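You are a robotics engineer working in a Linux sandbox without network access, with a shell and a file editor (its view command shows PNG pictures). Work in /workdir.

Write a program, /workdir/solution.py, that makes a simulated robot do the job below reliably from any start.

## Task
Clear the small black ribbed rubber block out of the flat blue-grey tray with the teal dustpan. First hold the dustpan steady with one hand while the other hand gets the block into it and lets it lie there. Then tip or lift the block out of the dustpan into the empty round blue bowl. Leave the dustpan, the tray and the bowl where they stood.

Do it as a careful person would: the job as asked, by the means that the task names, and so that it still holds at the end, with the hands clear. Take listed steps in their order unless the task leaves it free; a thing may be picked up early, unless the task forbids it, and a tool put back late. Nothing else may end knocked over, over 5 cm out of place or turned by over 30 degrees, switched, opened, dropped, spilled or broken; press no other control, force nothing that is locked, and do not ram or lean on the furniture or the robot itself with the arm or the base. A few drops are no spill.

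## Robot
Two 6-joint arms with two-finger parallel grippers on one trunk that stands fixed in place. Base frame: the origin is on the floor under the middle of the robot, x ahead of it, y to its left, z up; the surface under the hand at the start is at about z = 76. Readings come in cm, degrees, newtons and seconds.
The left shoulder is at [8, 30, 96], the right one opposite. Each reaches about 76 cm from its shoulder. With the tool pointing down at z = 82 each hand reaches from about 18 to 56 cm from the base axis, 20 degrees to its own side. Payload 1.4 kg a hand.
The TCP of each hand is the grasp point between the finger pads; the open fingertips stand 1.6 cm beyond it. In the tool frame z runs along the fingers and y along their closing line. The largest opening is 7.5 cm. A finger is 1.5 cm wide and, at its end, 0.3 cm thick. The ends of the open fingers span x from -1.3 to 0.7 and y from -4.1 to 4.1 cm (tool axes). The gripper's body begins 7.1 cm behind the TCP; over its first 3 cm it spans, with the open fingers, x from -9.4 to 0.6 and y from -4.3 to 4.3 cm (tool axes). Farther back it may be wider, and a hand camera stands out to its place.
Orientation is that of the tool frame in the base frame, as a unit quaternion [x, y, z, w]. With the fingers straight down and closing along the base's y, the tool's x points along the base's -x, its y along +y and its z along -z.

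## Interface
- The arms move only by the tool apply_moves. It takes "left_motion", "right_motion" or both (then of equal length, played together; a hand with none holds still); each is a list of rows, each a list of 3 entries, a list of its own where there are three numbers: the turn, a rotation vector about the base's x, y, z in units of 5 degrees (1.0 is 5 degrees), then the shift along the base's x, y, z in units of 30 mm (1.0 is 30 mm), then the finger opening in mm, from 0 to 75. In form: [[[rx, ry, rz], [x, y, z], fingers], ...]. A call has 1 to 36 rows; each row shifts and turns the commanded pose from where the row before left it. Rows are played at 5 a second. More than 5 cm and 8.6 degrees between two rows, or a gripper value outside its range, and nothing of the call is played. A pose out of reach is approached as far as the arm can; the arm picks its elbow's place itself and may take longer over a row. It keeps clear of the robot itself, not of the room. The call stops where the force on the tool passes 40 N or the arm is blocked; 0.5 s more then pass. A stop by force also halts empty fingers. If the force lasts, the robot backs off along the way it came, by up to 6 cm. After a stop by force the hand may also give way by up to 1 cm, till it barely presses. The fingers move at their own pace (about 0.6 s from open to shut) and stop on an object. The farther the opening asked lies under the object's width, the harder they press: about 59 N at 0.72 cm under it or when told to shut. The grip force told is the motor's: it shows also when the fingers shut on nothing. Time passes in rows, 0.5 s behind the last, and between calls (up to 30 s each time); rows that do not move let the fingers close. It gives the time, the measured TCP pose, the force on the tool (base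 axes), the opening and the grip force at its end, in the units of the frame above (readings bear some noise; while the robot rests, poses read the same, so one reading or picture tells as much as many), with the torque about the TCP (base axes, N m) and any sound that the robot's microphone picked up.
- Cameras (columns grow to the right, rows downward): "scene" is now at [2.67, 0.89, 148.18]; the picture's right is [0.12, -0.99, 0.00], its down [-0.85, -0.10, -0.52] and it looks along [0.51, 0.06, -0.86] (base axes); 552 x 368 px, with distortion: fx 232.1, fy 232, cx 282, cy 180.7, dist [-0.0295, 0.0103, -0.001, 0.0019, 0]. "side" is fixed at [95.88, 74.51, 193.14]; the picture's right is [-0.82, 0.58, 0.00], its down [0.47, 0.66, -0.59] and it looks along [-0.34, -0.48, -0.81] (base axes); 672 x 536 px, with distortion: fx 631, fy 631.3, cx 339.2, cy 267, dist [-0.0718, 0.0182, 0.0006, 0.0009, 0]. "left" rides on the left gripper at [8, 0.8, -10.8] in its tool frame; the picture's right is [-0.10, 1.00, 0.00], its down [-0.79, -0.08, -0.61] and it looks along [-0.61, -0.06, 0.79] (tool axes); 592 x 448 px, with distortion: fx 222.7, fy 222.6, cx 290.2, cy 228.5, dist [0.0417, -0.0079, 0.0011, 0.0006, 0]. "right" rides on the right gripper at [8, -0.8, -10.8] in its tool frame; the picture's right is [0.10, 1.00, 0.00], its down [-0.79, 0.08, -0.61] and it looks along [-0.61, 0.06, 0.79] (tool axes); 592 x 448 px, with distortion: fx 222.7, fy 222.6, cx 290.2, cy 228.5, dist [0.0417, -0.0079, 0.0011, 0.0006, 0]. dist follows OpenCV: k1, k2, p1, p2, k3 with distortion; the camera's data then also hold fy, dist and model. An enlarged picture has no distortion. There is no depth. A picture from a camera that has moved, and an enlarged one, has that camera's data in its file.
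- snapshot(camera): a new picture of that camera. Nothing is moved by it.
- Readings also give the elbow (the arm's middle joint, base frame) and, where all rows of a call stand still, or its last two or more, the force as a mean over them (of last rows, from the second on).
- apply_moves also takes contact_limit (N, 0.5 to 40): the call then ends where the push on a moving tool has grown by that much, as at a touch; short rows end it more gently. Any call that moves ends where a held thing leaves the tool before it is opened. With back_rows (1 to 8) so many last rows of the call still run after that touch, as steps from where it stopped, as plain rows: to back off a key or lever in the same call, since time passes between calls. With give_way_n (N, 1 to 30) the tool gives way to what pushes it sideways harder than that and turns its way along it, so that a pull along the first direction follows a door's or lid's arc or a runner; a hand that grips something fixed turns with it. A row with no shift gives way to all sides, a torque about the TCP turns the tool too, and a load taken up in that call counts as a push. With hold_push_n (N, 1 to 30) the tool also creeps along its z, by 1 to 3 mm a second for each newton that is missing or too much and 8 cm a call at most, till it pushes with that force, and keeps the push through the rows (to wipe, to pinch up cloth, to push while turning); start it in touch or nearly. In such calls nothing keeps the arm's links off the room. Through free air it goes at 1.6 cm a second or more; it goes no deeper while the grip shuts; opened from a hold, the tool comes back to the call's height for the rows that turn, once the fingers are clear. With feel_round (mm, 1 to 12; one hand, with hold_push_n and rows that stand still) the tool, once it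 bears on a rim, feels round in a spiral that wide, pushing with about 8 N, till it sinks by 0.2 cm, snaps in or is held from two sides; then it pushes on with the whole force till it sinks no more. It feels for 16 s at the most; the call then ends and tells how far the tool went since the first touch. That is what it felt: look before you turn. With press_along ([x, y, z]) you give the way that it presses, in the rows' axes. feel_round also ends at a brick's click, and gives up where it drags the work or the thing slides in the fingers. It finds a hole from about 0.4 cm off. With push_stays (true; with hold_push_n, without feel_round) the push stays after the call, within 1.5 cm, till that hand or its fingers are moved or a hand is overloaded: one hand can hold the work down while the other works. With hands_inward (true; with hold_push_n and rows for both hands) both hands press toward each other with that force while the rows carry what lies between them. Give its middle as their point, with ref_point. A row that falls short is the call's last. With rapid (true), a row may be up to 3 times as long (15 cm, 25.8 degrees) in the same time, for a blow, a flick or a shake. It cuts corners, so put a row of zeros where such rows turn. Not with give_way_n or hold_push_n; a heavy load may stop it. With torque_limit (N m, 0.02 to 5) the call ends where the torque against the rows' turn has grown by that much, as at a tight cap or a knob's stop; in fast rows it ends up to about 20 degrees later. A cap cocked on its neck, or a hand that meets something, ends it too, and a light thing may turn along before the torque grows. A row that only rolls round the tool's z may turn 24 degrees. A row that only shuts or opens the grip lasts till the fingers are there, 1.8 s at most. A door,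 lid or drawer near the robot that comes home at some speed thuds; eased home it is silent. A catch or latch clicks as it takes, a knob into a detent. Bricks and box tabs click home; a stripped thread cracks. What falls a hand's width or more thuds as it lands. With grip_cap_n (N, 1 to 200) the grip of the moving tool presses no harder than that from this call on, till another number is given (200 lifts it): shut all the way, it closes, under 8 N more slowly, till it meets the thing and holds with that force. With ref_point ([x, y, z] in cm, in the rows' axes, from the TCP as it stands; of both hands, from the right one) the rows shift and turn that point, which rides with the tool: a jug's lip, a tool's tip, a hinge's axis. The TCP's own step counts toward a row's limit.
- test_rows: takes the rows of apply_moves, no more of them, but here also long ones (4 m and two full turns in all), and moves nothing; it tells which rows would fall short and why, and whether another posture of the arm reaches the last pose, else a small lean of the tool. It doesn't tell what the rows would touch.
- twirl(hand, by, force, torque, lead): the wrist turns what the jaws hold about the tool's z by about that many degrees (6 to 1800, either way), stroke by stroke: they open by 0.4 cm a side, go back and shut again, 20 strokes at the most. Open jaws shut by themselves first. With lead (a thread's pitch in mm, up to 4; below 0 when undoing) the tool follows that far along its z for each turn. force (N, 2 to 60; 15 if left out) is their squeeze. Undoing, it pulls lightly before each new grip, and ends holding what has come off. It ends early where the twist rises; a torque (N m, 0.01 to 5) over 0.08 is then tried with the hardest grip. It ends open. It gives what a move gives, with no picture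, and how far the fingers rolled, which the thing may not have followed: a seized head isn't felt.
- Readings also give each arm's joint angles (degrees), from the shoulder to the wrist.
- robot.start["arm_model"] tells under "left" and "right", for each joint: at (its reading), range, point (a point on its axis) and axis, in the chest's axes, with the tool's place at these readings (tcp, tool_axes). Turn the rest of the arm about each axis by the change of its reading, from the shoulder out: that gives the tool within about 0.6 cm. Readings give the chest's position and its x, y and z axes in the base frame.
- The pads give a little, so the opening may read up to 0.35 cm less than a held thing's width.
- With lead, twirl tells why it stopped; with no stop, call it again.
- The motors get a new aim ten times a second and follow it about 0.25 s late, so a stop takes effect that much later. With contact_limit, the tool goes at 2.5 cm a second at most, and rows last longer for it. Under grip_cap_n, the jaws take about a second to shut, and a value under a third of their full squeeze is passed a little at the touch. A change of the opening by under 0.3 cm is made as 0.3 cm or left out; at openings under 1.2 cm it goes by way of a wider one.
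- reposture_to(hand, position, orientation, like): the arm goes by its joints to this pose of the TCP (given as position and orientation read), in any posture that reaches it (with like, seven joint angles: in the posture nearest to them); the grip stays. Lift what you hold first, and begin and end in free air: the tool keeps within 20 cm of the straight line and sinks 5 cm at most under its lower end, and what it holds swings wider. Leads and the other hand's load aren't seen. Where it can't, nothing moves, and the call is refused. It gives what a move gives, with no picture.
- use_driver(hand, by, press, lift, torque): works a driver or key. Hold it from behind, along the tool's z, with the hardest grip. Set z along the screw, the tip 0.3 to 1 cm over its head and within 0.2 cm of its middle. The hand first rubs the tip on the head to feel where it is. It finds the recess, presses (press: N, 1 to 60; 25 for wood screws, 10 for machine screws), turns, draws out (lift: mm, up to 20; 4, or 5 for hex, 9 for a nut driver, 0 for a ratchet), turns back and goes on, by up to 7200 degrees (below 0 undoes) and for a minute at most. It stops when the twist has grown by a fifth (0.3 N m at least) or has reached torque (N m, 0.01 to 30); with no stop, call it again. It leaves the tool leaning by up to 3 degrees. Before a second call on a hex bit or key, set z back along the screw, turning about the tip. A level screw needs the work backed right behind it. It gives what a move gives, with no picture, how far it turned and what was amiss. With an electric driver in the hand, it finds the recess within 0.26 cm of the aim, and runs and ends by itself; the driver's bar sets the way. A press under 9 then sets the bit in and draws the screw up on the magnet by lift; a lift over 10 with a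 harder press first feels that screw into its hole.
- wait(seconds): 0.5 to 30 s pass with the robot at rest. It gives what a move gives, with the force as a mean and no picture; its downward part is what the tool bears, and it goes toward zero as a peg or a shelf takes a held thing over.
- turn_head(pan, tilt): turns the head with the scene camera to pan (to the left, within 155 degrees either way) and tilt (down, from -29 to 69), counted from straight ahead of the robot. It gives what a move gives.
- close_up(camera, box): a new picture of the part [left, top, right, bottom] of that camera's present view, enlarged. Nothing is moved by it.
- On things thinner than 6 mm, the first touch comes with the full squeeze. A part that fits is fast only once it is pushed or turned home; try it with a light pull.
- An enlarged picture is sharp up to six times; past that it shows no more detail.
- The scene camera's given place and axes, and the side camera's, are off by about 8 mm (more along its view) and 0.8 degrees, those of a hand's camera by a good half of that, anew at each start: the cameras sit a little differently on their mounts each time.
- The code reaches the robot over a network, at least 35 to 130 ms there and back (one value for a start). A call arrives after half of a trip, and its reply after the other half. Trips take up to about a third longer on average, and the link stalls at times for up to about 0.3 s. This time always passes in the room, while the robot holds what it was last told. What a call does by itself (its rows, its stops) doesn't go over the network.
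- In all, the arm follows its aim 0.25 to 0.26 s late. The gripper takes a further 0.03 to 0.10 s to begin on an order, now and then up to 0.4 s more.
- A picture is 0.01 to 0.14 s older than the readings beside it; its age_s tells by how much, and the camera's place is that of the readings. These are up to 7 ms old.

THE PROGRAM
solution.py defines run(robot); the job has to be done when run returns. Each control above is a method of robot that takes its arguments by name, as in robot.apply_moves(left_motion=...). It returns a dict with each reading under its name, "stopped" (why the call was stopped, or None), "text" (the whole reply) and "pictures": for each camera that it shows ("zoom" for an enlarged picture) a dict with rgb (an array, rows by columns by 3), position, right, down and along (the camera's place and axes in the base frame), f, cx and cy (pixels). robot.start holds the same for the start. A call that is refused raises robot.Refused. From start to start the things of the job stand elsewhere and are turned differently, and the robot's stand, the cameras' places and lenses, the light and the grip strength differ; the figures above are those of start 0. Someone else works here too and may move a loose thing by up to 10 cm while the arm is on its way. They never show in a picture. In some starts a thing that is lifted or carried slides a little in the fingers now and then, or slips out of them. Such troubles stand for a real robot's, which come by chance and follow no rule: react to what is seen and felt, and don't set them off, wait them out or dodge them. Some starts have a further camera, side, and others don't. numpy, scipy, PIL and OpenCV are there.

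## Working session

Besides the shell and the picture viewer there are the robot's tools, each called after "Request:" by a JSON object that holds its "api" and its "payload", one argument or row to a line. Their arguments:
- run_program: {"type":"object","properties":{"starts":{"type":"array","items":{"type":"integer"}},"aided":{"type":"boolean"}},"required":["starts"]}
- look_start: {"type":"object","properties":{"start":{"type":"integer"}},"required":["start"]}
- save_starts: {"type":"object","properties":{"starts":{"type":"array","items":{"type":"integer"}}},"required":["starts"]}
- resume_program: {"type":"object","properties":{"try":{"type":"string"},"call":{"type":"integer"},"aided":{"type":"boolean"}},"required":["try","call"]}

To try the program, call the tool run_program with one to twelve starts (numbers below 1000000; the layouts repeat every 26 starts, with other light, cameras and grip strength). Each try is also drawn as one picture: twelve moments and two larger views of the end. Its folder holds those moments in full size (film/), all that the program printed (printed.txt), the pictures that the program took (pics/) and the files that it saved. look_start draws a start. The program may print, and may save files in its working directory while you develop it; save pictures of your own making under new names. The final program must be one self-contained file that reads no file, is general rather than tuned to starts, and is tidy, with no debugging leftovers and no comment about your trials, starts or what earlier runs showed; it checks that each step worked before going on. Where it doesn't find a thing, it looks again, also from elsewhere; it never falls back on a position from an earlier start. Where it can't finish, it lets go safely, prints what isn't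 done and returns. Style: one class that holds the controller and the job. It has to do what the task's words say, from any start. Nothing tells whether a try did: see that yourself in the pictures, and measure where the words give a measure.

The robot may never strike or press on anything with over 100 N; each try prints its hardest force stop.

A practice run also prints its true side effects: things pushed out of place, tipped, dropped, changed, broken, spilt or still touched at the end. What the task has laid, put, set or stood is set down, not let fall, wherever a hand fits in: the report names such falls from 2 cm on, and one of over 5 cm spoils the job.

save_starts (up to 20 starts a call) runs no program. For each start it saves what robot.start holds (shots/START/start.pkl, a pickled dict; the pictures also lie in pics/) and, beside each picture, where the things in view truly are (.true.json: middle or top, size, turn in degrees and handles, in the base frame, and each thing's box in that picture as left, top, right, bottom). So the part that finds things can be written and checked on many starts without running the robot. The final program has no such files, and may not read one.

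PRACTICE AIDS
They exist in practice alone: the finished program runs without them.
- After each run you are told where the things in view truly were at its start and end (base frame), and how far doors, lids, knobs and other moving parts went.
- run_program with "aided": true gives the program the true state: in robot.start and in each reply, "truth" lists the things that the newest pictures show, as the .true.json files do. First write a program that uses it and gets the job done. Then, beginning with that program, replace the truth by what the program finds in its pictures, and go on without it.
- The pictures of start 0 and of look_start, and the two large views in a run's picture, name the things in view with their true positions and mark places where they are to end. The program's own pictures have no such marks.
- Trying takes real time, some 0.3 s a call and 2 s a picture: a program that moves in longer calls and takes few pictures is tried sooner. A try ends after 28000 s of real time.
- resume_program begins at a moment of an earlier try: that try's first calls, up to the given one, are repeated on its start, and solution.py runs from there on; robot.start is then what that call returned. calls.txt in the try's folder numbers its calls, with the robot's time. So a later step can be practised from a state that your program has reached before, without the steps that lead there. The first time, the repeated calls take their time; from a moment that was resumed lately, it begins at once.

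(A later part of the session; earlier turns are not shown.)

```bash
cd /workdir; python3 - <<'E'
import json,pickle
for s in [26, 37, 50, 76, 102, 63, 1000, 5003, 77777, 123456, 999999, 31, 34, 39]:
    t=json.load(open(f'shots/{s}/pics/000_scene.true.json'))['things']
    d=pickle.load(open(f'shots/{s}/start.pkl','rb'))
    print(s,s%26,list(d['pictures']),d['head pan, tilt'],[(x['name'][:5],x['centre'][:2],x['yaw']) for x in t if 'yaw' in x and 'centre' in x])
E
cat runs/003_start24/pics/000_side.json; ls runs runs/*
```

```text
26 0 ['scene', 'right', 'left', 'side'] [11.4, 50.5] [('dustp', [52.2, -3.0], 0.0), ('rubbe', [49.0, -25.0], -90.0), ('blue ', [57.6, 27.7], 148.0), ('grey ', [55.0, -29.0], -90.0)]
37 11 ['scene', 'right', 'left', 'side'] [-3.4, 59.4] [('dustp', [57.4, -2.3], 8.0), ('rubbe', [49.0, -30.0], -90.0), ('blue ', [52.7, 28.7], 8.0), ('grey ', [55.0, -34.0], -90.0)]
50 24 ['scene', 'right', 'left', 'side'] [15.8, 49.7] [('dustp', [68.4, -3.0], -172.0), ('rubbe', [54.0, -30.0], -90.0), ('blue ', [52.3, 30.9], -79.0), ('grey ', [60.0, -34.0], -90.0)]
76 24 ['scene', 'right', 'left', 'side'] [0.5, 53.2] [('dustp', [68.4, -3.0], -172.0), ('rubbe', [54.0, -30.0], -90.0), ('blue ', [52.3, 30.9], -79.0), ('grey ', [60.0, -34.0], -90.0)]
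102 24 ['scene', 'right', 'left', 'side'] [8.6, 62.0] [('dustp', [68.4, -3.0], -172.0), ('rubbe', [54.0, -30.0], -90.0), ('blue ', [52.3, 30.9], -79.0), ('grey ', [60.0, -34.0], -90.0)]
63 11 ['scene', 'right', 'left', 'side'] [6.2, 53.3] [('dustp', [57.4, -2.3], 8.0), ('rubbe', [49.0, -30.0], -90.0), ('blue ', [52.7, 28.7], 8.0), ('grey ', [55.0, -34.0], -90.0)]
1000 12 ['scene', 'right', 'left', 'side'] [8.8, 56.0] [('dustp', [57.2, -8.0], 0.0), ('rubbe', [54.0, -30.0], -90.0), ('blue ', [50.7, 26.9], -98.0), ('grey ', [60.0, -34.0], -90.0)]
5003 11 ['scene', 'right', 'left', 'side'] [12.8, 46.5] [('dustp', [57.4, -2.3], 8.0), ('rubbe', [49.0, -30.0], -90.0), ('blue ', [52.7, 28.7], 8.0), ('grey ', [55.0, -34.0], -90.0)]
77777 11 ['scene', 'right', 'left', 'side'] [16.5, 60.6] [('dustp', [57.4, -2.3], 8.0), ('rubbe', [49.0, -30.0], -90.0), ('blue ', [52.7, 28.7], 8.0), ('grey ', [55.0, -34.0], -90.0)]
123456 8 ['scene', 'right', 'left', 'side'] [3.3, 58.8] [('dustp', [62.2, -3.0], 0.0), ('rubbe', [59.0, -25.0], -90.0), ('blue ', [56.5, 27.8], 33.0), ('grey ', [65.0, -29.0], -90.0)]
999999 13 ['scene', 'right', 'left', 'side'] [18.7, 53.8] [('dustp', [47.2, 2.0], 0.0), ('rubbe', [44.0, -20.0], -90.0), ('blue ', [49.5, 35.8], -92.0), ('grey ', [50.0, -24.0], -90.0)]
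31 5 ['scene', 'right', 'left', 'side'] [12.9, 59.7] [('dustp', [52.2, -3.0], 0.0), ('rubbe', [49.0, -25.0], -90.0), ('blue ', [50.6, 29.8], -4.0), ('grey ', [55.0, -29.0], -90.0)]
34 8 ['scene', 'right', 'left', 'side'] [13.8, 44.8] [('dustp', [62.2, -3.0], 0.0), ('rubbe', [59.0, -25.0], -90.0), ('blue ', [56.5, 27.8], 33.0), ('grey ', [65.0, -29.0], -90.0)]
39 13 ['scene', 'right', 'left', 'side'] [18.8, 55.8] [('dustp', [47.2, 2.0], 0.0), ('rubbe', [44.0, -20.0], -90.0), ('blue ', [49.5, 35.8], -92.0), ('grey ', [50.0, -24.0], -90.0)]
{"position": [13.74, 77.28, 190.07], "right": [-0.8827, -0.47, 0.0], "down": [-0.3618, 0.6795, -0.6383], "along": [0.3, -0.5634, -0.7698], "f": 669.3, "cx": 339.2, "cy": 267.0, "fy": 669.5, "dist": [-0.0718, 0.0182, 0.0006, 0.0009, 0], "model": "radial", "age_s": 0.022}runs:
003_start24

runs/003_start24:
pics
```

```bash
mkdir -p /workdir/dev; cd /workdir; cat > solution.py <<'E'
import numpy as np, pickle
from scipy.spatial.transform import Rotation as Rot
def show(r,tag):
    print(tag,r['t'],r['stopped'])
    for h in ('left','right'):
        if h+'_position' in r:
            print('  ',h,r[h+'_position'],np.round((Rot.from_quat(r[h+'_orientation'])*Rot.from_quat([0,1,0,0]).inv()).as_rotvec(degrees=True),1),r[h+'_ft_force'],r[h+'_width'],r[h+'_joint angles'])
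def run(robot):
    s=robot.start
    print(s.keys()); print(s.get('truth'))
    show(s,'start')
    r=robot.apply_moves(left_motion=[[[0,0,0],[0,0,0],75]]*2); show(r,'still'); print(r['text']); print(r.keys(), list(r['pictures']))
    r=robot.apply_moves(left_motion=[[[0,0,0],[0,0,1],75]]*4,right_motion=[[[0,0,0],[0,0,1],75]]*4); show(r,'up12')
    r=robot.apply_moves(left_motion=[[[0,0,0],[0,0,0],75]]*2); show(r,'still')
    r=robot.apply_moves(left_motion=[[[0,0,0],[-.5,1,0],75]]*5,right_motion=[[[0,0,0],[-.5,-1,0],75]]*5); show(r,'out')
    r=robot.turn_head(pan=0,tilt=55); show(r,'head'); print(list(r['pictures']))
    r=robot.snapshot(camera='scene'); print(r.keys()); print(r['text'])
    r=robot.close_up(camera='scene',box=[170,110,410,270]); print(r['text']); z=r['pictures']['zoom']; print({k:(v if k!='rgb' else v.shape) for k,v in z.items()})
    r=robot.close_up(camera='scene',box=[235,140,335,230]); z=r['pictures']['zoom']; print({k:(v if k!='rgb' else v.shape) for k,v in z.items()})
    r=robot.close_up(camera='side',box=[200,190,380,340])
    r=robot.close_up(camera='side',box=[220,150,320,230])
    r=robot.close_up(camera='left',box=[0,0,592,448]);z=r['pictures']['zoom']; print({k:(v if k!='rgb' else v.shape) for k,v in z.items()})
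    r=robot.test_rows(left_motion=[[[0,0,0],[8,-8,-3],75]]); print(r)
    for i in range(3):
        r=robot.apply_moves(left_motion=[[[0,0,0],[0,0,-0.1],75]]); show(r,'3mm')
    for i in range(3):
        r=robot.apply_moves(left_motion=[[[0,0,0],[0,0,0.1],75]]); show(r,'3mm')
    r=robot.apply_moves(left_motion=[[[0,0,0],[0,0,0],0]]*5,right_motion=[[[0,0,0],[0,0,0],35]]*5); show(r,'shut')
    r=robot.snapshot(camera='left')
    r=robot.snapshot(camera='right')
E
```

```text
(no output)
```

Request:
{"api": "run_program", "payload": {
  "starts": [0],
  "aided": true
}}

```text
start 0: the program ran to its end; ended at 14 s after 21 calls; force stops 0; side effects: none; picture: runs/005_start0/film.png
truly, at the start (base frame, cm): dustpan middle [52.2, -3.0, 79.2], turned 0.0 degrees; rubber grip middle [49.0, -25.0, 77.2], turned -90.0 degrees; dustpan top [56.0, -3.0, 76.5], turned 0.0 degrees; blue wash bowl middle [57.6, 27.7, 80.6], turned 148.0 degrees; grey tray middle [55.0, -29.0, 77.1], turned -90.0 degrees; left bench drawer middle [54.8, 23.0, 63.3], slid to 0.0 (shut 0.0, open 31.0); right bench drawer middle [54.8, -39.0, 63.3], slid to 0.0 (shut 0.0, open 31.0); sponge middle [75.0, 53.0, 77.6]
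truly, at the end (base frame, cm): dustpan middle [52.2, -3.0, 79.2], turned 0.0 degrees; rubber grip middle [49.0, -25.0, 77.2], turned -90.0 degrees; dustpan top [56.0, -3.0, 76.5], turned 0.0 degrees; blue wash bowl middle [57.6, 27.7, 80.6], turned 148.0 degrees; grey tray middle [55.0, -29.0, 77.1], turned -90.0 degrees; right bench drawer middle [54.8, -39.0, 63.3], slid to 0.0 (shut 0.0, open 31.0)
truly, parts that move: left bench drawer slides from 0 (shut) to 310 (open) mm: 0 at the start, 0 to 0 on the way, 0 at the end; right bench drawer slides from 0 (shut) to 310 (open) mm: 0 at the start, 0 to 0 on the way, 0 at the end
 'size': [34.3, 24.5, 6.4], 'yaw': 0.0, 'tilt': 0, 'foot_top_z': [76.0, 82.4], 'handles': [[40.3, -3.0, 80.9]]}, {'name': 'rubber grip', 'centre': [49.0, -25.0, 77.2], 'size': [6.6, 2.1, 1.6], 'yaw': -90.0, 'tilt': 0, 'foot_top_z': [76.4, 78.0]}, {'name': 'dustpan', 'top': [56.0, -3.0, 76.5], 'size': [14.3, 20.2], 'yaw': 0.0}, {'name': 'blue wash bowl', 'centre': [57.6, 27.7, 80.6], 'size': [25.2, 24.6, 9.3], 'yaw': 148.0, 'tilt': 0, 'foot_top_z': [76.0, 85.3]}, {'name': 'grey tray', 'centre': [55.0, -29.0, 77.1], 'size': [24.0, 32.0, 2.2], 'yaw': -90.0, 'tilt': 0, 'foot_top_z': [76.0, 78.2]}, {'name': 'right bench drawer', 'centre': [54.8, -39.0, 63.3], 'handles': [[34.9, -39.0, 65.9]], 'moves': 'slides', 'axis': [-1.0, 0.0, 0.0], 'now': 0.0, 'shut_open': [0.0, 31.0]}], 'pictures': {}}
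3mm 7.8 None
   left [32.26, 45.14, 100.09] [-0.3  0.5  0.3] [4.7, 1.4, 1.6] 7.49 [-26.4, 16.3, 0.0, 81.2, 83.2, 89.8, -26.1]
   right [31.92, -45.27, 100.26] [-0.3  1.3 -0.2] [3.5, -1.4, 1.1] 7.49 [-26.3, 16.0, 0.0, 81.4, 83.6, 91.0, -26.1]
3mm 8.6 None
   left [32.25, 45.14, 99.69] [-0.5  0.6  0.3] [6.6, 2.6, 2.8] 7.49 [-26.4, 16.2, 0.0, 82.2, 82.2, 89.8, -26.1]
   right [31.92, -45.27, 100.26] [-0.3  1.3 -0.2] [3.3, -1.9, 1.5] 7.49 [-26.3, 16.0, 0.0, 81.4, 83.6, 91.0, -26.1]
3mm 9.4 None
   left [32.26, 45.15, 99.45] [-0.5  0.6  0.2] [3.1, 2.3, 1.8] 7.49 [-26.4, 16.2, 0.0, 82.9, 81.7, 89.8, -26.2]
   right [31.91, -45.27, 100.26] [-0.3  1.3 -0.2] [4.5, -1.4, 0.7] 7.49 [-26.3, 16.0, 0.0, 81.4, 83.6, 91.0, -26.1]
3mm 10.2 None
   left [32.21, 45.12, 99.53] [-0.5  0.7  0.2] [-0.6, -1.5, -2.3] 7.49 [-26.4, 16.2, 0.0, 82.6, 82.0, 89.8, -26.2]
   right [31.91, -45.27, 100.26] [-0.3  1.3 -0.2] [2.6, -1.2, 1.0] 7.49 [-26.3, 16.0, 0.0, 81.4, 83.6, 91.0, -26.1]
3mm 11.0 None
   left [32.27, 45.1, 99.85] [-0.5  0.6  0.2] [-3.8, -2.7, -3.8] 7.49 [-26.4, 16.2, 0.0, 81.9, 82.6, 89.8, -26.2]
   right [31.91, -45.27, 100.26] [-0.3  1.3 -0.2] [3.1, -1.7, 1.1] 7.49 [-26.3, 16.0, 0.0, 81.4, 83.6, 91.0, -26.1]
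3mm 11.8 None
   left [32.23, 45.15, 100.2] [-0.3  0.5  0.2] [-0.1, -0.9, -1.8] 7.49 [-26.4, 16.2, 0.0, 81.1, 83.3, 89.8, -26.2]
   right [31.91, -45.26, 100.26] [-0.3  1.3 -0.2] [2.7, -1.8, 1.5] 7.49 [-26.3, 16.0, 0.0, 81.4, 83.6, 91.0, -26.1]
shut 13.8 None
   left [32.18, 45.12, 100.23] [-0.5  0.6  0.2] [-1.1, -0.8, -2.2] 0.0 [-26.4, 16.2, 0.0, 81.0, 83.5, 89.8, -26.2]
   right [31.9, -45.25, 100.27] [-0.3  1.3 -0.1] [3.5, -1.7, 1.2] 3.5 [-26.2, 15.9, 0.0, 81.4, 83.6, 91.0, -26.2]
```

```bash
cd /workdir; ls -R runs/005_start0 | head -60; cut -c1-600 runs/005_start0/printed.txt | head -75; cat runs/005_start0/calls.txt | cut -c1-150
```

```text
runs/005_start0:
calls.txt
film
film.png
pics
printed.txt
solution.py

runs/005_start0/film:
00_0s.png
01_0s.png
02_5s.png
03_5s.png
04_5s.png
05_6s.png
06_6s.png
07_12s.png
08_12s.png
09_12s.png
10_14s.png
11_14s.png

runs/005_start0/pics:
000_left.json
000_left.png
000_right.json
000_right.png
000_scene.json
000_scene.png
000_side.json
000_side.png
007_scene.json
007_scene.png
008_zoom.json
008_zoom.png
009_zoom.json
009_zoom.png
010_zoom.json
010_zoom.png
011_zoom.json
011_zoom.png
012_zoom.json
012_zoom.png
022_left.json
022_left.png
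023_right.json
023_right.png
dict_keys(['stopped', 'text', 't', 'left_position', 'left_orientation', 'left_ft_force', 'left_ft_torque', 'left_width', 'left_grip_force', 'left_joint angles', 'left_elbow', 'right_position', 'right_orientation', 'right_ft_force', 'right_ft_torque', 'right_width', 'right_grip_force', 'right_joint angles', 'right_elbow', 'chest position', 'chest axes', 'head pan, tilt', 'truth', 'pictures', 'arm_model'])
[{'name': 'dustpan', 'centre': [52.2, -3.0, 79.2], 'size': [34.3, 24.5, 6.4], 'yaw': 0.0, 'tilt': 0, 'foot_top_z': [76.0, 82.4], 'handles': [[40.3, -3.0, 80.9]]}, {'name': 'rubber grip', 'centre': [49.0, -25.0, 77.2], 'size': [6.6, 2.1, 1.6], 'yaw': -90.0, 'tilt': 0, 'foot_top_z': [76.4, 78.0]}, {'name': 'dustpan', 'top': [56.0, -3.0, 76.5], 'size': [14.3, 20.2], 'yaw': 0.0}, {'name': 'blue wash bowl', 'centre': [57.6, 27.7, 80.6], 'size': [25.2, 24.6, 9.3], 'yaw': 148.0, 'tilt': 0, 'foot_top_z': [76.0, 85.3]}, {'name': 'grey tray', 'centre': [55.0, -29.0, 77.1], 'size': [24.0, 32.0, 2.2], 'ya
start 0.0 None
   left [39.74, 30.09, 88.57] [-0.5 -0.1  0.1] [-0.5, 0.9, 0.3] 7.49 [-0.3, 26.7, 0.0, 93.2, 60.0, 89.6, -0.2]
   right [39.39, -30.26, 88.47] [-0.5  0.8  0.1] [-0.4, 0.1, -0.2] 7.49 [-0.2, 26.8, 0.0, 93.4, 60.6, 90.4, -0.3]
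still 1.0 None
   left [39.74, 30.11, 88.57] [-0.5 -0.1  0.1] [0.3, -0.2, 0.2] 7.49 [-0.4, 26.7, 0.0, 93.2, 60.0, 89.5, -0.2]
   right [39.39, -30.28, 88.47] [-0.5  0.8  0.1] [0.0, 0.4, 0.1] 7.49 [-0.2, 26.8, 0.0, 93.4, 60.6, 90.5, -0.3]
t: 1.0
left_position: [39.74, 30.11, 88.57]
left_orientation: [-0.001, 1.0, -0.004, 0.001]
left_ft_force: [0.3, -0.2, 0.2]
left_mean force: [-0.23, 0.21, 0.17]
left_ft_torque: [-0.01, 0.0, -0.04]
left_width: 7.49
left_grip_force: 0.1
left_joint angles: [-0.4, 26.7, 0.0, 93.2, 60.0, 89.5, -0.2]
left_elbow: [19.89, 30.1, 119.61]
right_position: [39.39, -30.28, 88.47]
right_orientation: [-0.001, 1.0, -0.004, -0.007]
right_ft_force: [0.0, 0.4, 0.1]
right_mean force: [-0.09, -0.17, 0.12]
right_ft_torque: [0.02, 0.0, -0.02]
right_width: 7.49
right_grip_force: 0.1
right_joint angles: [-0.2, 26.8, 0.0, 93.4, 60.6, 90.5, -0.3]
right_elbow: [19.91, -30.1, 119.58]
left joints allow a turn about the tool's z of: [120.0, -120.0]
chest position: [-0.0, -0.0, 96.0]
chest axes: [[1.0, 0.0, 0.0], [0.0, 1.0, 0.0], [0.0, 0.0, 1.0]]
head pan, tilt: [7.0, 59.0]
dict_keys(['stopped', 'text', 't', 'left_position', 'left_orientation', 'left_ft_force', 'left_mean force', 'left_ft_torque', 'left_width', 'left_grip_force', 'left_joint angles', 'left_elbow', 'right_position', 'right_orientation', 'right_ft_force', 'right_mean force', 'right_ft_torque', 'right_width', 'right_grip_force', 'right_joint angles', 'right_elbow', "left joints allow a turn about the tool's z of", 'chest position', 'chest axes', 'head pan, tilt', 'truth', 'pictures']) []
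up12 2.4 None
   left [39.71, 30.1, 100.58] [-0.5 -0.3  0.1] [-5.5, -0.1, -3.1] 7.49 [-0.4, 25.1, 0.0, 67.8, 86.7, 89.5, -0.3]
   right [39.15, -30.33, 100.05] [-0.5  1.3  0.1] [-7.4, -0.7, -4.7] 7.49 [-0.3, 25.0, 0.0, 69.4, 86.8, 90.5, -0.4]
still 3.4 None
   left [39.72, 30.12, 100.59] [-0.5 -0.3  0.1] [-2.0, 0.1, -1.4] 7.49 [-0.4, 25.1, 0.0, 67.8, 86.7, 89.5, -0.3]
   right [39.16, -30.3, 100.09] [-0.3  1.3  0.1] [-3.0, 0.5, -2.9] 7.49 [-0.2, 25.0, 0.0, 69.4, 86.8, 90.5, -0.3]
out 5.0 None
   left [32.28, 45.07, 100.25] [-0.5  0.5  0.3] [3.0, 0.7, 0.4] 7.49 [-26.3, 16.3, 0.0, 80.8, 83.5, 89.8, -26.1]
   right [31.93, -45.25, 100.26] [-0.3  1.3 -0.2] [3.3, -1.5, 0.7] 7.49 [-26.2, 16.0, 0.0, 81.3, 83.6, 91.0, -26.1]
head 6.2 None
   left [32.27, 45.09, 100.24] [-0.3  0.5  0.3] [3.5, 1.3, 1.4] 7.49 [-26.3, 16.3, 0.0, 80.8, 83.5, 89.8, -26.0]
   right [31.92, -45.27, 100.26] [-0.3  1.3 -0.2] [2.7, -2.7, 1.0] 7.49 [-26.3, 16.0, 0.0, 81.4, 83.6, 91.0, -26.1]
[]
dict_keys(['stopped', 'text', 'taken', 'truth', 'pictures'])
taken
2.27 times; it has an f, cx and cy of its own
{'position': array([3.2200e+00, 1.0000e-02, 1.4871e+02]), 'right': array([ 0.0015, -1.    ,  0.    ]), 'down': array([-0.8188, -0.0012, -0.5741]), 'along': array([ 5.741e-01,  8.000e-04, -8.188e-01]), 'f': 528.0, 'cx': 258.3, 'cy': 164.2, 'age_s': 0.034, 'rgb': (372, 552, 3)}
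{'position': array([3.2200e+00, 1.0000e-02, 1.4871e+02]), 'right': array([ 0.0015, -1.    ,  0.    ]), 'down': array([-0.8188, -0.0012, -0.5741]), 'along': array([ 5.741e-01,  8.000e-04, -8.188e-01]), 'f': 957.0, 'cx': 263.9, 'cy': 168.1, 'age_s': 0.035, 'rgb': (372, 552, 3)}
{'position': array([ 24.46,  46.05, 111.03]), 'right': array([ 0.0921,  0.9957, -0.0109]), 'down': array([ 0.7936, -0.0669,  0.6049]), 'along': array([ 0.6015, -0.0644, -0.7963]), 'f': 231.1, 'cx': 291.0, 'cy': 230.1, 'age_s': 0.036, 'rgb': (450, 592, 3)}
{'stopped': None, 'text': 'left hand would fall short: row 1 (row 1: joint 4 at its end (1 is at the shoulder); short by 11.1 cm and 0.0 degrees; no clear posture reaches the last pose from here; it does with the tool turned by [0.0, -15.0, 0.0] degrees about the base axes)', 'left hand would fall short': 'row 1 (row 1: joint 4 at its end (1 is at the shoulder); short by 11.1 cm and 0.0 degrees; no clear posture reaches the last pose from here; it does with the tool turned by [0.0, -15.0, 0.0] degrees about the base axes)', 'truth': [{'name': 'dustpan', 'centre': [52.2, -3.0, 79.2], 'size': [3
3mm 7.8 None
   left [32.26, 45.14, 100.09] [-0.3  0.5  0.3] [4.7, 1.4, 1.6] 7.49 [-26.4, 16.3, 0.0, 81.2, 83.2, 89.8, -26.1]
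   right [31.92, -45.27, 100.26] [-0.3  1.3 -0.2] [3.5, -1.4, 1.1] 7.49 [-26.3, 16.0, 0.0, 81.4, 83.6, 91.0, -26.1]
3mm 8.6 None
   left [32.25, 45.14, 99.69] [-0.5  0.6  0.3] [6.6, 2.6, 2.8] 7.49 [-26.4, 16.2, 0.0, 82.2, 82.2, 89.8, -26.1]
   right [31.92, -45.27, 100.26] [-0.3  1.3 -0.2] [3.3, -1.9, 1.5] 7.49 [-26.3, 16.0, 0.0, 81.4, 83.6, 91.0, -26.1]
3mm 9.4 None
   left [32.26, 45.15, 99.45] [-0.5  0.6  0.2] [3.1, 2.3, 1.8] 7.49 [-26.4, 16.2, 0.0, 82.9, 81.7, 89.8, -26.2]
   right [31.91, -45.27, 100.26] [-0.3  1.3 -0.2] [4.5, -1.4, 0.7] 7.49 [-26.3, 16.0, 0.0, 81.4, 83.6, 91.0, -26.1]
3mm 10.2 None
   left [32.21, 45.12, 99.53] [-0.5  0.7  0.2] [-0.6, -1.5, -2.3] 7.49 [-26.4, 16.2, 0.0, 82.6, 82.0, 89.8, -26.2]
   right [31.91, -45.27, 100.26] [-0.3  1.3 -0.2] [2.6, -1.2, 1.0] 7.49 [-26.3, 16.0, 0.0, 81.4, 83.6, 91.0, -26.1]
3mm 11.0 None
   left [32.27, 45.1, 99.85] [-0.5  0.6  0.2] [-3.8, -2.7, -3.8] 7.49 [-26.4, 16.2, 0.0, 81.9, 82.6, 89.8, -26.2]
   right [31.91, -45.27, 100.26] [-0.3  1.3 -0.2] [3.1, -1.7, 1.1] 7.49 [-26.3, 16.0, 0.0, 81.4, 83.6, 91.0, -26.1]
3mm 11.8 None
   left [32.23, 45.15, 100.2] [-0.3  0.5  0.2] [-0.1, -0.9, -1.8] 7.49 [-26.4, 16.2, 0.0, 81.1, 83.3, 89.8, -26.2]
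   right [31.91, -45.26, 100.26] [-0.3  1.3 -0.2] [2.7, -1.8, 1.5] 7.49 [-26.3, 16.0, 0.0, 81.4, 83.6, 91.0, -26.1]
shut 13.8 None
   left [32.18, 45.12, 100.23] [-0.5  0.6  0.2] [-1.1, -0.8, -2.2] 0.0 [-26.4, 16.2, 0.0, 81.0, 83.5, 89.8, -26.2]
   right [31.9, -45.25, 100.27] [-0.3  1.3 -0.1] [3.5, -1.7, 1.2] 3.5 [-26.2, 15.9, 0.0, 81.4, 83.6, 91.0, -26.2]
1 1.0 s apply_moves
2 2.4 s apply_moves
3 3.4 s apply_moves
4 5.0 s apply_moves
5 6.2 s turn_head
6 6.3 s snapshot
7 6.4 s close_up
8 6.5 s close_up
9 6.6 s close_up
10 6.7 s close_up
11 6.8 s close_up
12 7.0 s test_rows
13 7.8 s apply_moves
14 8.6 s apply_moves
15 9.4 s apply_moves
16 10.2 s apply_moves
17 11.0 s apply_moves
18 11.8 s apply_moves
19 13.8 s apply_moves
20 13.9 s snapshot
21 14.0 s snapshot
```

```bash
cd /workdir; cat > dev/mont.py <<'E'
import sys
from PIL import Image, ImageDraw
out=sys.argv[1]; n=int(sys.argv[2]); sc=float(sys.argv[3]); fs=sys.argv[4:]
ims=[Image.open(f).convert('RGB') for f in fs]
ims=[i.resize((int(i.width*sc),int(i.height*sc)),Image.LANCZOS) for i in ims]
w=max(i.width for i in ims); h=max(i.height for i in ims)
M=Image.new('RGB',(w*n,h*((len(ims)+n-1)//n)))
for k,(i,f) in enumerate(zip(ims,fs)):
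    M.paste(i,(k%n*w,k//n*h)); ImageDraw.Draw(M).text((k%n*w+3,k//n*h+3),'/'.join(x for x in f.split('/')[-3:] if x!='pics'),fill=(255,0,0))
M.save(out)
E
P=runs/005_start0/pics; python3 dev/mont.py /tmp/a.png 3 1 $P/008_zoom.png $P/009_zoom.png $P/010_zoom.png $P/011_zoom.png $P/022_left.png $P/023_right.png
```

```text
(no output)
```

View /tmp/a.png

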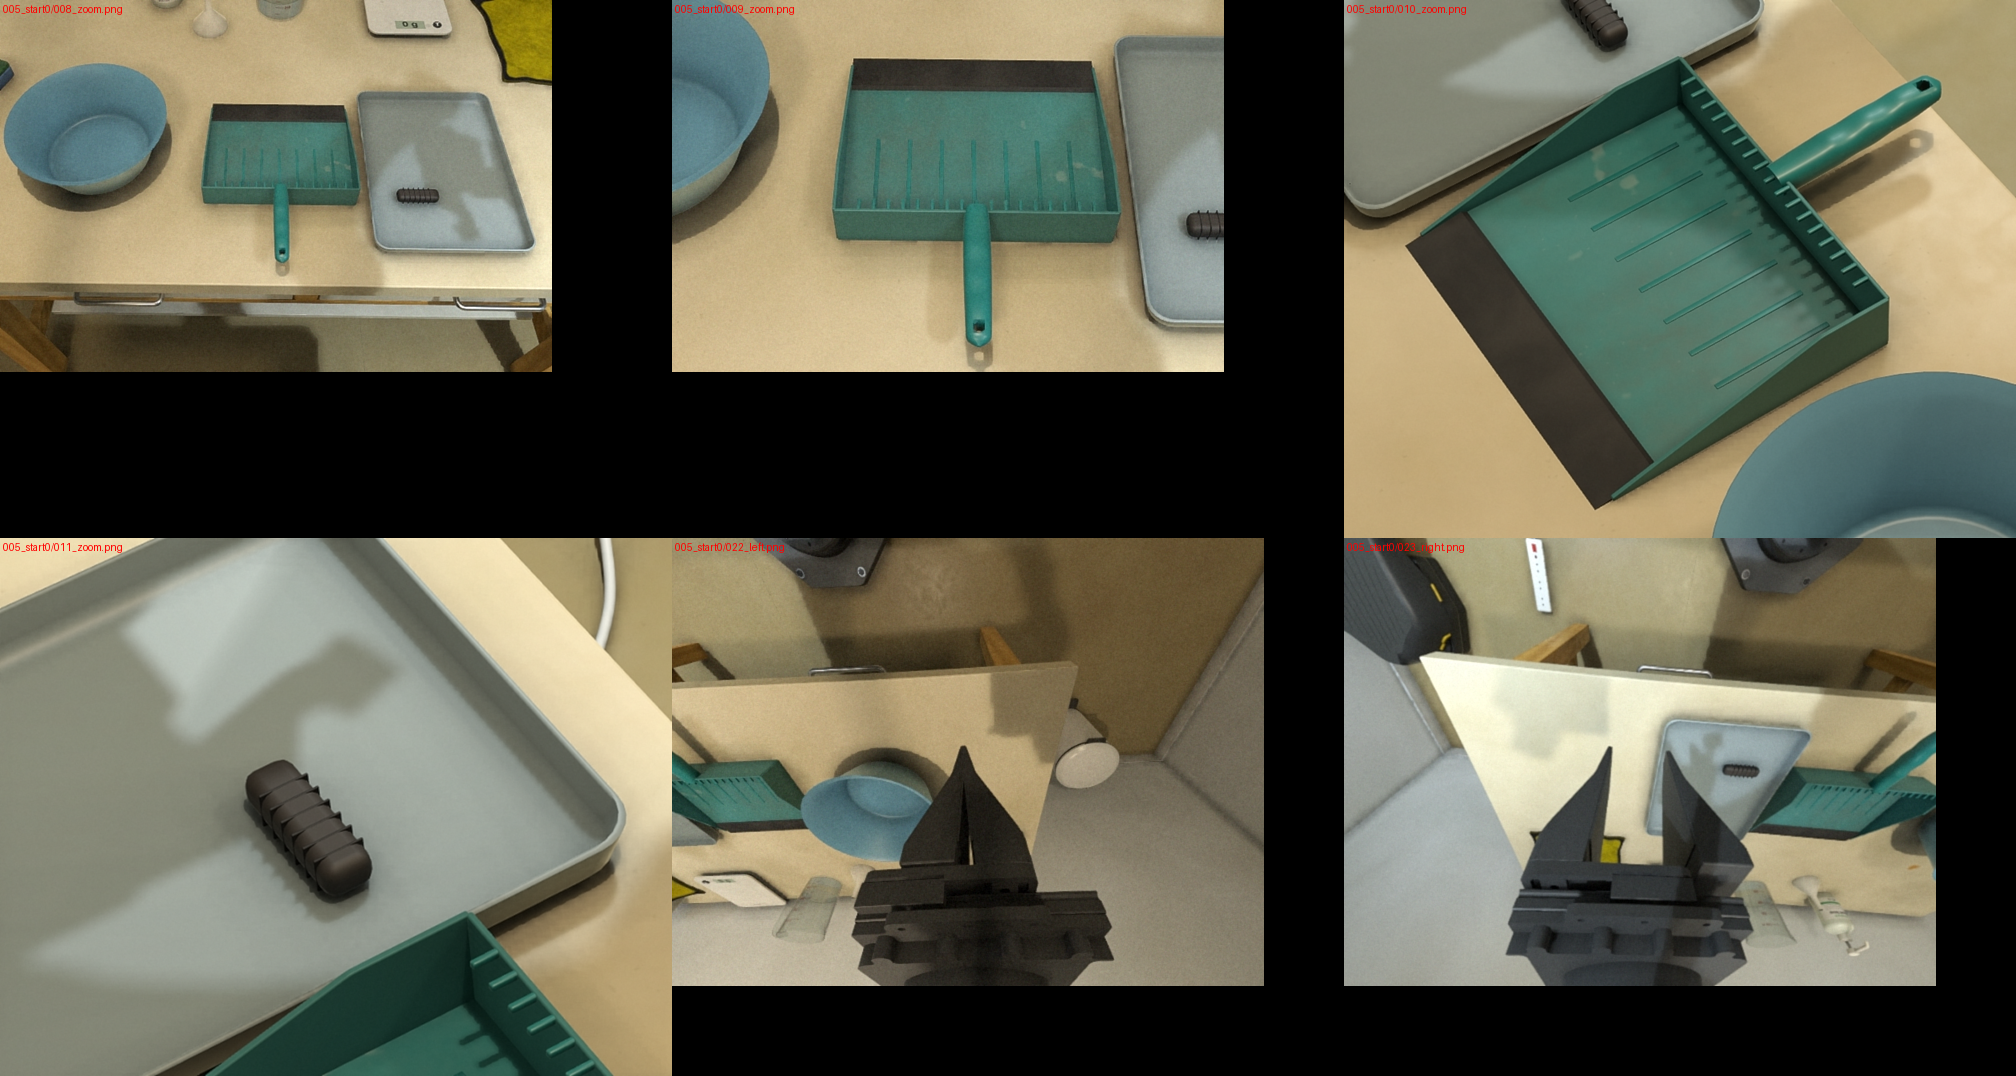

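```bash
cd /workdir; cat > dev/lib.py <<'E'
import json,numpy as np,cv2
from PIL import Image
from scipy.spatial.transform import Rotation as Rot
def load(p):
    d=json.load(open(p.replace('.png','')+'.json')); 
    for k in ('position','right','down','along','dist'):
        if k in d: d[k]=np.array(d[k],float)
    d['rgb']=np.array(Image.open(p.replace('.png','')+'.png').convert('RGB')); return d
def proj(c,P,corr=None):
    R=np.array([c['right'],c['down'],c['along']]); t=c['position']
    if corr is not None: R=R@Rot.from_rotvec(corr[3:6],degrees=True).as_matrix().T; t=t+corr[:3]
    q=(np.atleast_2d(P)-t)@R.T
    x=q[:,:2]/q[:,2:]
    if 'dist' in c:
        k1,k2,p1,p2,k3=c['dist']; r2=(x**2).sum(1,keepdims=True); u,v=x[:,:1],x[:,1:]
        x=x*(1+k1*r2+k2*r2**2)+np.hstack([2*p1*u*v+p2*(r2+2*u*u),p1*(r2+2*v*v)+2*p2*u*v])
    return x*[c['f'],c.get('fy',c['f'])]+[c['cx'],c['cy']]
E
cat > /tmp/b.py <<'E'
import sys; sys.path.insert(0,'dev')
from lib import *
from scipy.optimize import least_squares
A=load('runs/005_start0/pics/009_zoom'); B=load('runs/005_start0/pics/010_zoom')
names='lipw bx bw backx topw H botx botw kx kz hz holex holez rootx rootz'.split()
def pts(p):
    lipw,bx,bw,backx,topw,H,botx,botw,kx,kz,hz,holex,holez,rootx,rootz=p
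    y=-3
    return dict(lipL=(69.35,y+lipw,76.05),lipR=(69.35,y-lipw,76.05),bL=(bx,y+bw,76.4),bR=(bx,y-bw,76.4),tL=(backx,y+topw,H),tR=(backx,y-topw,H),uL=(botx,y+botw,76),uR=(botx,y-botw,76),kL=(kx,y+topw,kz),kR=(kx,y-topw,kz),end=(35.05,y,hz),hole=(holex,y,holez),root=(rootx,y,rootz))
oa=dict(lipL=(181,58.5),lipR=(419,61.5),bL=(178,90),bR=(421,92),tL=(161.5,208),tR=(448,211),uL=(165,238),uR=(444,242),end=(307,347),hole=(307,326),root=(306,203))
ob=dict(lipR=(62,245),lipL=(251,509),bR=(123,211),bL=(309,461),tR=(338,58),tL=(545,298),uL=(544,343),kR=(274,87),kL=(483,330),end=(597,88),hole=(579,85),root=(432,172))
def res(v):
    P=pts(v[:15]); r=[]
    for c,o,k in ((A,oa,v[15:21]),(B,ob,v[21:27])):
        for n,u in o.items(): r+=list(proj(c,np.array(P[n]),k)[0]-u)
        r+=list(k/0.8)
    return r
v=least_squares(res,[11.7,65,11.5,47.5,12.2,81,47.5,12,52,81,81.3,37,82,48,81]+[0]*12)
print(dict(zip(names,np.round(v.x,2).tolist()))); print(np.round(v.x[15:],2)); print(np.round(v.fun,1))
E
python3 /tmp/b.py
cat > solution.py <<'E'
import numpy as np, pickle
from scipy.spatial.transform import Rotation as Rot
DOWN=Rot.from_quat([0,1,0,0])
def show(r,tag):
    print(tag,r['t'],r['stopped'])
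    for h in ('left','right'):
        print('  ',h,r[h+'_position'],r[h+'_orientation'],r[h+'_ft_force'],r[h+'_width'],r[h+'_joint angles'])
def go(robot,r,h,p,R,w=75):
    d=np.array(p)-r[h+'_position']; a=(R*Rot.from_quat(r[h+'_orientation']).inv()).as_rotvec(degrees=True)
    n=int(max(np.linalg.norm(d)/3,np.linalg.norm(a)/7,1))+1
    return robot.apply_moves(**{h+'_motion':[[list(a/5/n),list(d/3/n),w]]*n+[[[0,0,0],[0,0,0],w]]})
def box(c,P,half):
    q=(np.array(P)-c['position'])@np.array([c['right'],c['down'],c['along']]).T
    u=q[:2]/q[2]*c['f']+[c['cx'],c['cy']]; s=half/q[2]*c['f']
    return [int(u[0]-s*1.25),int(u[1]-s),int(u[0]+s*1.25),int(u[1]+s)]
def run(robot):
    r=robot.start; side=r['pictures']['side']; sc=r['pictures']['scene']
    r=go(robot,r,'right',[30,-40,97],DOWN)
    for i,R in enumerate([DOWN,Rot.from_euler('z',-90,degrees=True)*DOWN,Rot.from_euler('zy',[0,-40],degrees=True)*DOWN]):
        r=go(robot,r,'left',[45,10,95],R); show(r,str(i))
        robot.close_up(camera='side',box=box(side,[45,10,105],17))
        robot.close_up(camera='scene',box=box(sc,[45,10,105],17))
E
```

```text
{'lipw': 12.13, 'bx': 64.83, 'bw': 11.81, 'backx': 47.77, 'topw': 12.1, 'H': 80.66, 'botx': 47.8, 'botw': 12.29, 'kx': 52.51, 'kz': 80.86, 'hz': 80.78, 'holex': 36.41, 'holez': 81.85, 'rootx': 48.17, 'rootz': 81.06}
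[-0.63  0.2  -1.09 -0.17 -1.48  0.49  0.64  0.84 -0.06 -0.35  0.52  0.58]
[-0.4 -0.2  0.3 -0.9  2.8 -0.4 -0.5 -0.1 -0.1  0.8  0.5  0.7 -1.2  0.2
 -1.8 -1.   0.5  0.8  0.8 -0.8 -1.   0.8 -0.8  0.2 -1.4 -0.2 -1.8  0.6
 -1.  -1.3 -0.4 -2.   0.5  1.9  2.5  2.9 -1.2 -0.3 -0.5 -0.5  0.7  0.
  2.  -1.3 -1.9  1.1 -0.8 -0.5  1.   0.5 -0.8 -0.5  0.8  1.1 -0.1 -0.4
  0.6  0.7]
```

Request:
{"api": "run_program", "payload": {
  "starts": [0],
  "aided": true
}}

```text
start 0: the program ran to its end; ended at 8 s after 10 calls; force stops 0; side effects: none; picture: runs/006_start0/film.png
truly, at the start (base frame, cm): dustpan middle [52.2, -3.0, 79.2], turned 0.0 degrees; rubber grip middle [49.0, -25.0, 77.2], turned -90.0 degrees; dustpan top [56.0, -3.0, 76.5], turned 0.0 degrees; blue wash bowl middle [57.6, 27.7, 80.6], turned 148.0 degrees; grey tray middle [55.0, -29.0, 77.1], turned -90.0 degrees; left bench drawer middle [54.8, 23.0, 63.3], slid to 0.0 (shut 0.0, open 31.0); right bench drawer middle [54.8, -39.0, 63.3], slid to 0.0 (shut 0.0, open 31.0); sponge middle [75.0, 53.0, 77.6]
truly, at the end (base frame, cm): dustpan middle [52.2, -3.0, 79.2], turned 0.0 degrees; rubber grip middle [49.0, -25.0, 77.2], turned -90.0 degrees; dustpan top [56.0, -3.0, 76.5], turned 0.0 degrees; blue wash bowl middle [57.6, 27.7, 80.6], turned 148.0 degrees; grey tray middle [55.0, -29.0, 77.1], turned -90.0 degrees; left bench drawer middle [54.8, 23.0, 63.3], slid to 0.0 (shut 0.0, open 31.0); right bench drawer middle [54.8, -39.0, 63.3], slid to 0.0 (shut 0.0, open 31.0)
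truly, parts that move: left bench drawer slides from 0 (shut) to 310 (open) mm: 0 at the start, 0 to 0 on the way, 0 at the end; right bench drawer slides from 0 (shut) to 310 (open) mm: 0 at the start, 0 to 0 on the way, 0 at the end
0 4.2 None
   left [44.5, 11.48, 94.72] [0.001, 1.0, -0.007, 0.003] [-9.1, 4.1, -3.0] 7.49 [23.1, 48.6, 0.0, 43.0, 87.8, 89.4, 23.1]
   right [29.98, -40.14, 96.62] [0.002, 1.0, -0.002, -0.003] [2.2, -0.7, -0.6] 7.49 [-19.5, 6.6, 0.0, 100.7, 72.8, 90.3, -19.3]
1 5.6 None
   left [44.41, 11.38, 94.64] [0.115, 0.993, -0.004, 0.008] [-3.2, 1.6, -0.8] 7.49 [24.6, 48.9, 0.0, 42.6, 87.5, 89.9, 11.4]
   right [29.99, -40.13, 96.62] [0.002, 1.0, -0.002, -0.003] [1.7, 0.3, -1.1] 7.49 [-19.4, 6.6, 0.0, 100.7, 72.8, 90.3, -19.3]
2 7.8 None
   left [45.14, 9.98, 94.35] [0.005, 0.943, 0.007, 0.334] [4.5, -1.6, 0.3] 7.49 [32.2, 15.6, 0.0, 100.2, 30.1, 110.1, 25.4]
   right [29.99, -40.13, 96.63] [0.002, 1.0, -0.002, -0.003] [2.3, -0.3, -0.8] 7.49 [-19.5, 6.6, 0.0, 100.7, 72.8, 90.3, -19.3]
```

```bash
cd /workdir; P=runs/006_start0/pics; ls $P | tr '\n' ' '; cat > /tmp/c.py <<'E'
import sys,glob; sys.path.insert(0,'dev')
from lib import *
fs=sorted(glob.glob('runs/006_start0/pics/*zoom.png'))
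poses=[([44.5, 11.48, 94.72],[0.001, 1.0, -0.007, 0.003]),None,([45.14, 9.98, 94.35],[0.005, 0.943, 0.007, 0.334])]
def boxe(lo,hi):
    import itertools
    C=np.array(list(itertools.product(*zip(lo,hi)))); return [(C[i],C[j]) for i in range(8) for j in range(i) if (C[i]!=C[j]).sum()==1]
k=0
for i in (0,2):
  for j in (0,1):
    c=load(fs[2*i+j]); p,q=poses[i]; R=Rot.from_quat(q).as_matrix(); im=c['rgb'].copy()
    for (lo,hi),col in ((((-1.3,-4.1,0),(0.7,4.1,1.6)),(255,0,0)),(((-9.4,-4.3,-10.1),(0.6,4.3,-7.1)),(0,255,0)),(((6,-1.3,-13),(10,2.9,-9.8)),(255,255,0))):
        for a,b in boxe(lo,hi):
            u=proj(c,np.array([p+R@a,p+R@b])).astype(int); cv2.line(im,tuple(u[0]),tuple(u[1]),col,1)
    Image.fromarray((255*(im/255)**0.6).astype('uint8')).save(f'/tmp/g{k}.png'); k+=1
E
python3 /tmp/c.py; python3 dev/mont.py /tmp/a.png 2 1.2 /tmp/g[0-3].png
```

```text
000_left.json 000_left.png 000_right.json 000_right.png 000_scene.json 000_scene.png 000_side.json 000_side.png 003_zoom.json 003_zoom.png 004_zoom.json 004_zoom.png 007_zoom.json 007_zoom.png 008_zoom.json 008_zoom.png 010_zoom.json 010_zoom.png 011_zoom.json 011_zoom.png 
```

View /tmp/a.png

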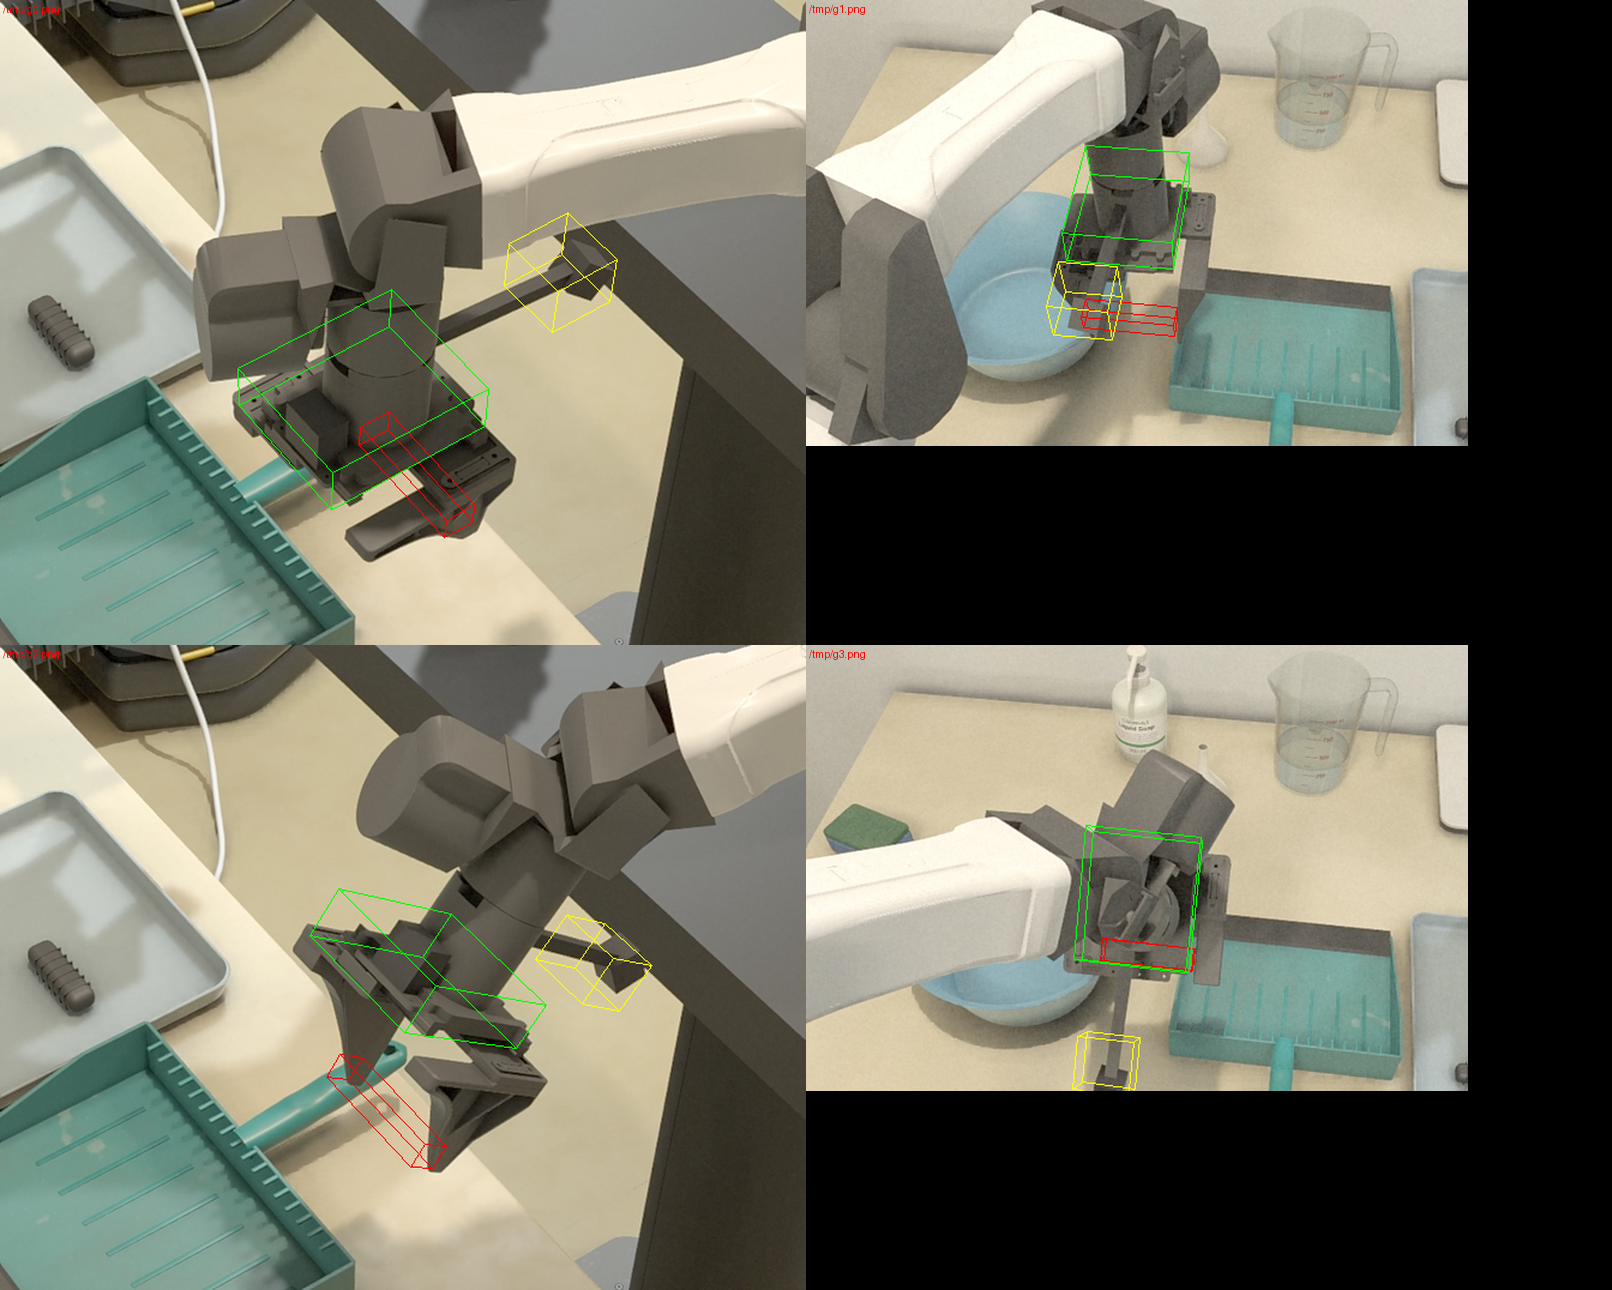

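```bash
cd /workdir; cat > /tmp/c.py <<'E'
import sys,glob,itertools; sys.path.insert(0,'dev')
from lib import *
def box(xs,ys,zs): return np.array(list(itertools.product(xs,ys,zs)),float)
def parts(w):
    P=[]
    for s in (1,-1):
        P.append(np.vstack([box((-1.0,0.6),(s*w/2,s*(w/2+.3)),(1.6,)),box((-2.5,0.6),(s*w/2,s*(w/2+1.0)),(-1.5,))]))
        P.append(np.vstack([box((-2.5,0.6),(s*w/2,s*(w/2+1.0)),(-1.5,)),box((-8,-0.6),(s*w/2,s*(w/2+2.6)),(-5.8,-7.1))]))
    P.append(box((-9.4,-0.3),(-4.8,4.8),(-7.1,-10.1)))
    return P
L=[('runs/005_start0/pics/000_left',[39.74,30.09,88.57],[-0.001,1.0,-0.004,0.001],7.5),('runs/005_start0/pics/022_left',[32.18,45.12,100.23],None,0),('runs/005_start0/pics/023_right',[31.9,-45.25,100.27],None,3.5)]
for k,(f,p,q,w) in enumerate(L):
    c=load(f); im=c['rgb'].copy(); im=(255*(im/255)**0.55).astype('uint8')
    s=1 if 'left' in f else -1
    c2=dict(c,position=np.array([8,.8*s,-10.8]),right=np.array([-.1*s,1,0])/1.005,down=np.array([-.79,-.08*s,-.61]),along=np.array([-.61,-.06*s,.79]))
    for P in parts(w):
        u=proj(c2,P); h=cv2.convexHull(u.astype(np.int32)); cv2.polylines(im,[h],True,(255,0,0),1)
    Image.fromarray(im[180:,60:530]).save(f'/tmp/g{k}.png')
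for k,(f,p,q) in enumerate([('runs/006_start0/pics/003_zoom',[44.5, 11.48, 94.72],[0.001, 1.0, -0.007, 0.003]),('runs/006_start0/pics/010_zoom',[45.14, 9.98, 94.35],[0.005, 0.943, 0.007, 0.334])]):
    c=load(f); im=c['rgb'].copy(); im=(255*(im/255)**0.55).astype('uint8'); R=Rot.from_quat(q).as_matrix()
    for P in parts(7.5)+[box((7.5,10.5),(-.7,2.3),(-13.3,-10.3))]:
        u=proj(c,P@R.T+p,np.array([0.64,0.84,-0.06,-0.35,0.52,0.58])); h=cv2.convexHull(u.astype(np.int32)); cv2.polylines(im,[h],True,(255,0,0),1)
    Image.fromarray(im[190:480,130:600]).save(f'/tmp/g{k+3}.png')
E
python3 /tmp/c.py; python3 dev/mont.py /tmp/a.png 3 1.2 /tmp/g[0-4].png
```

```text
(no output)
```

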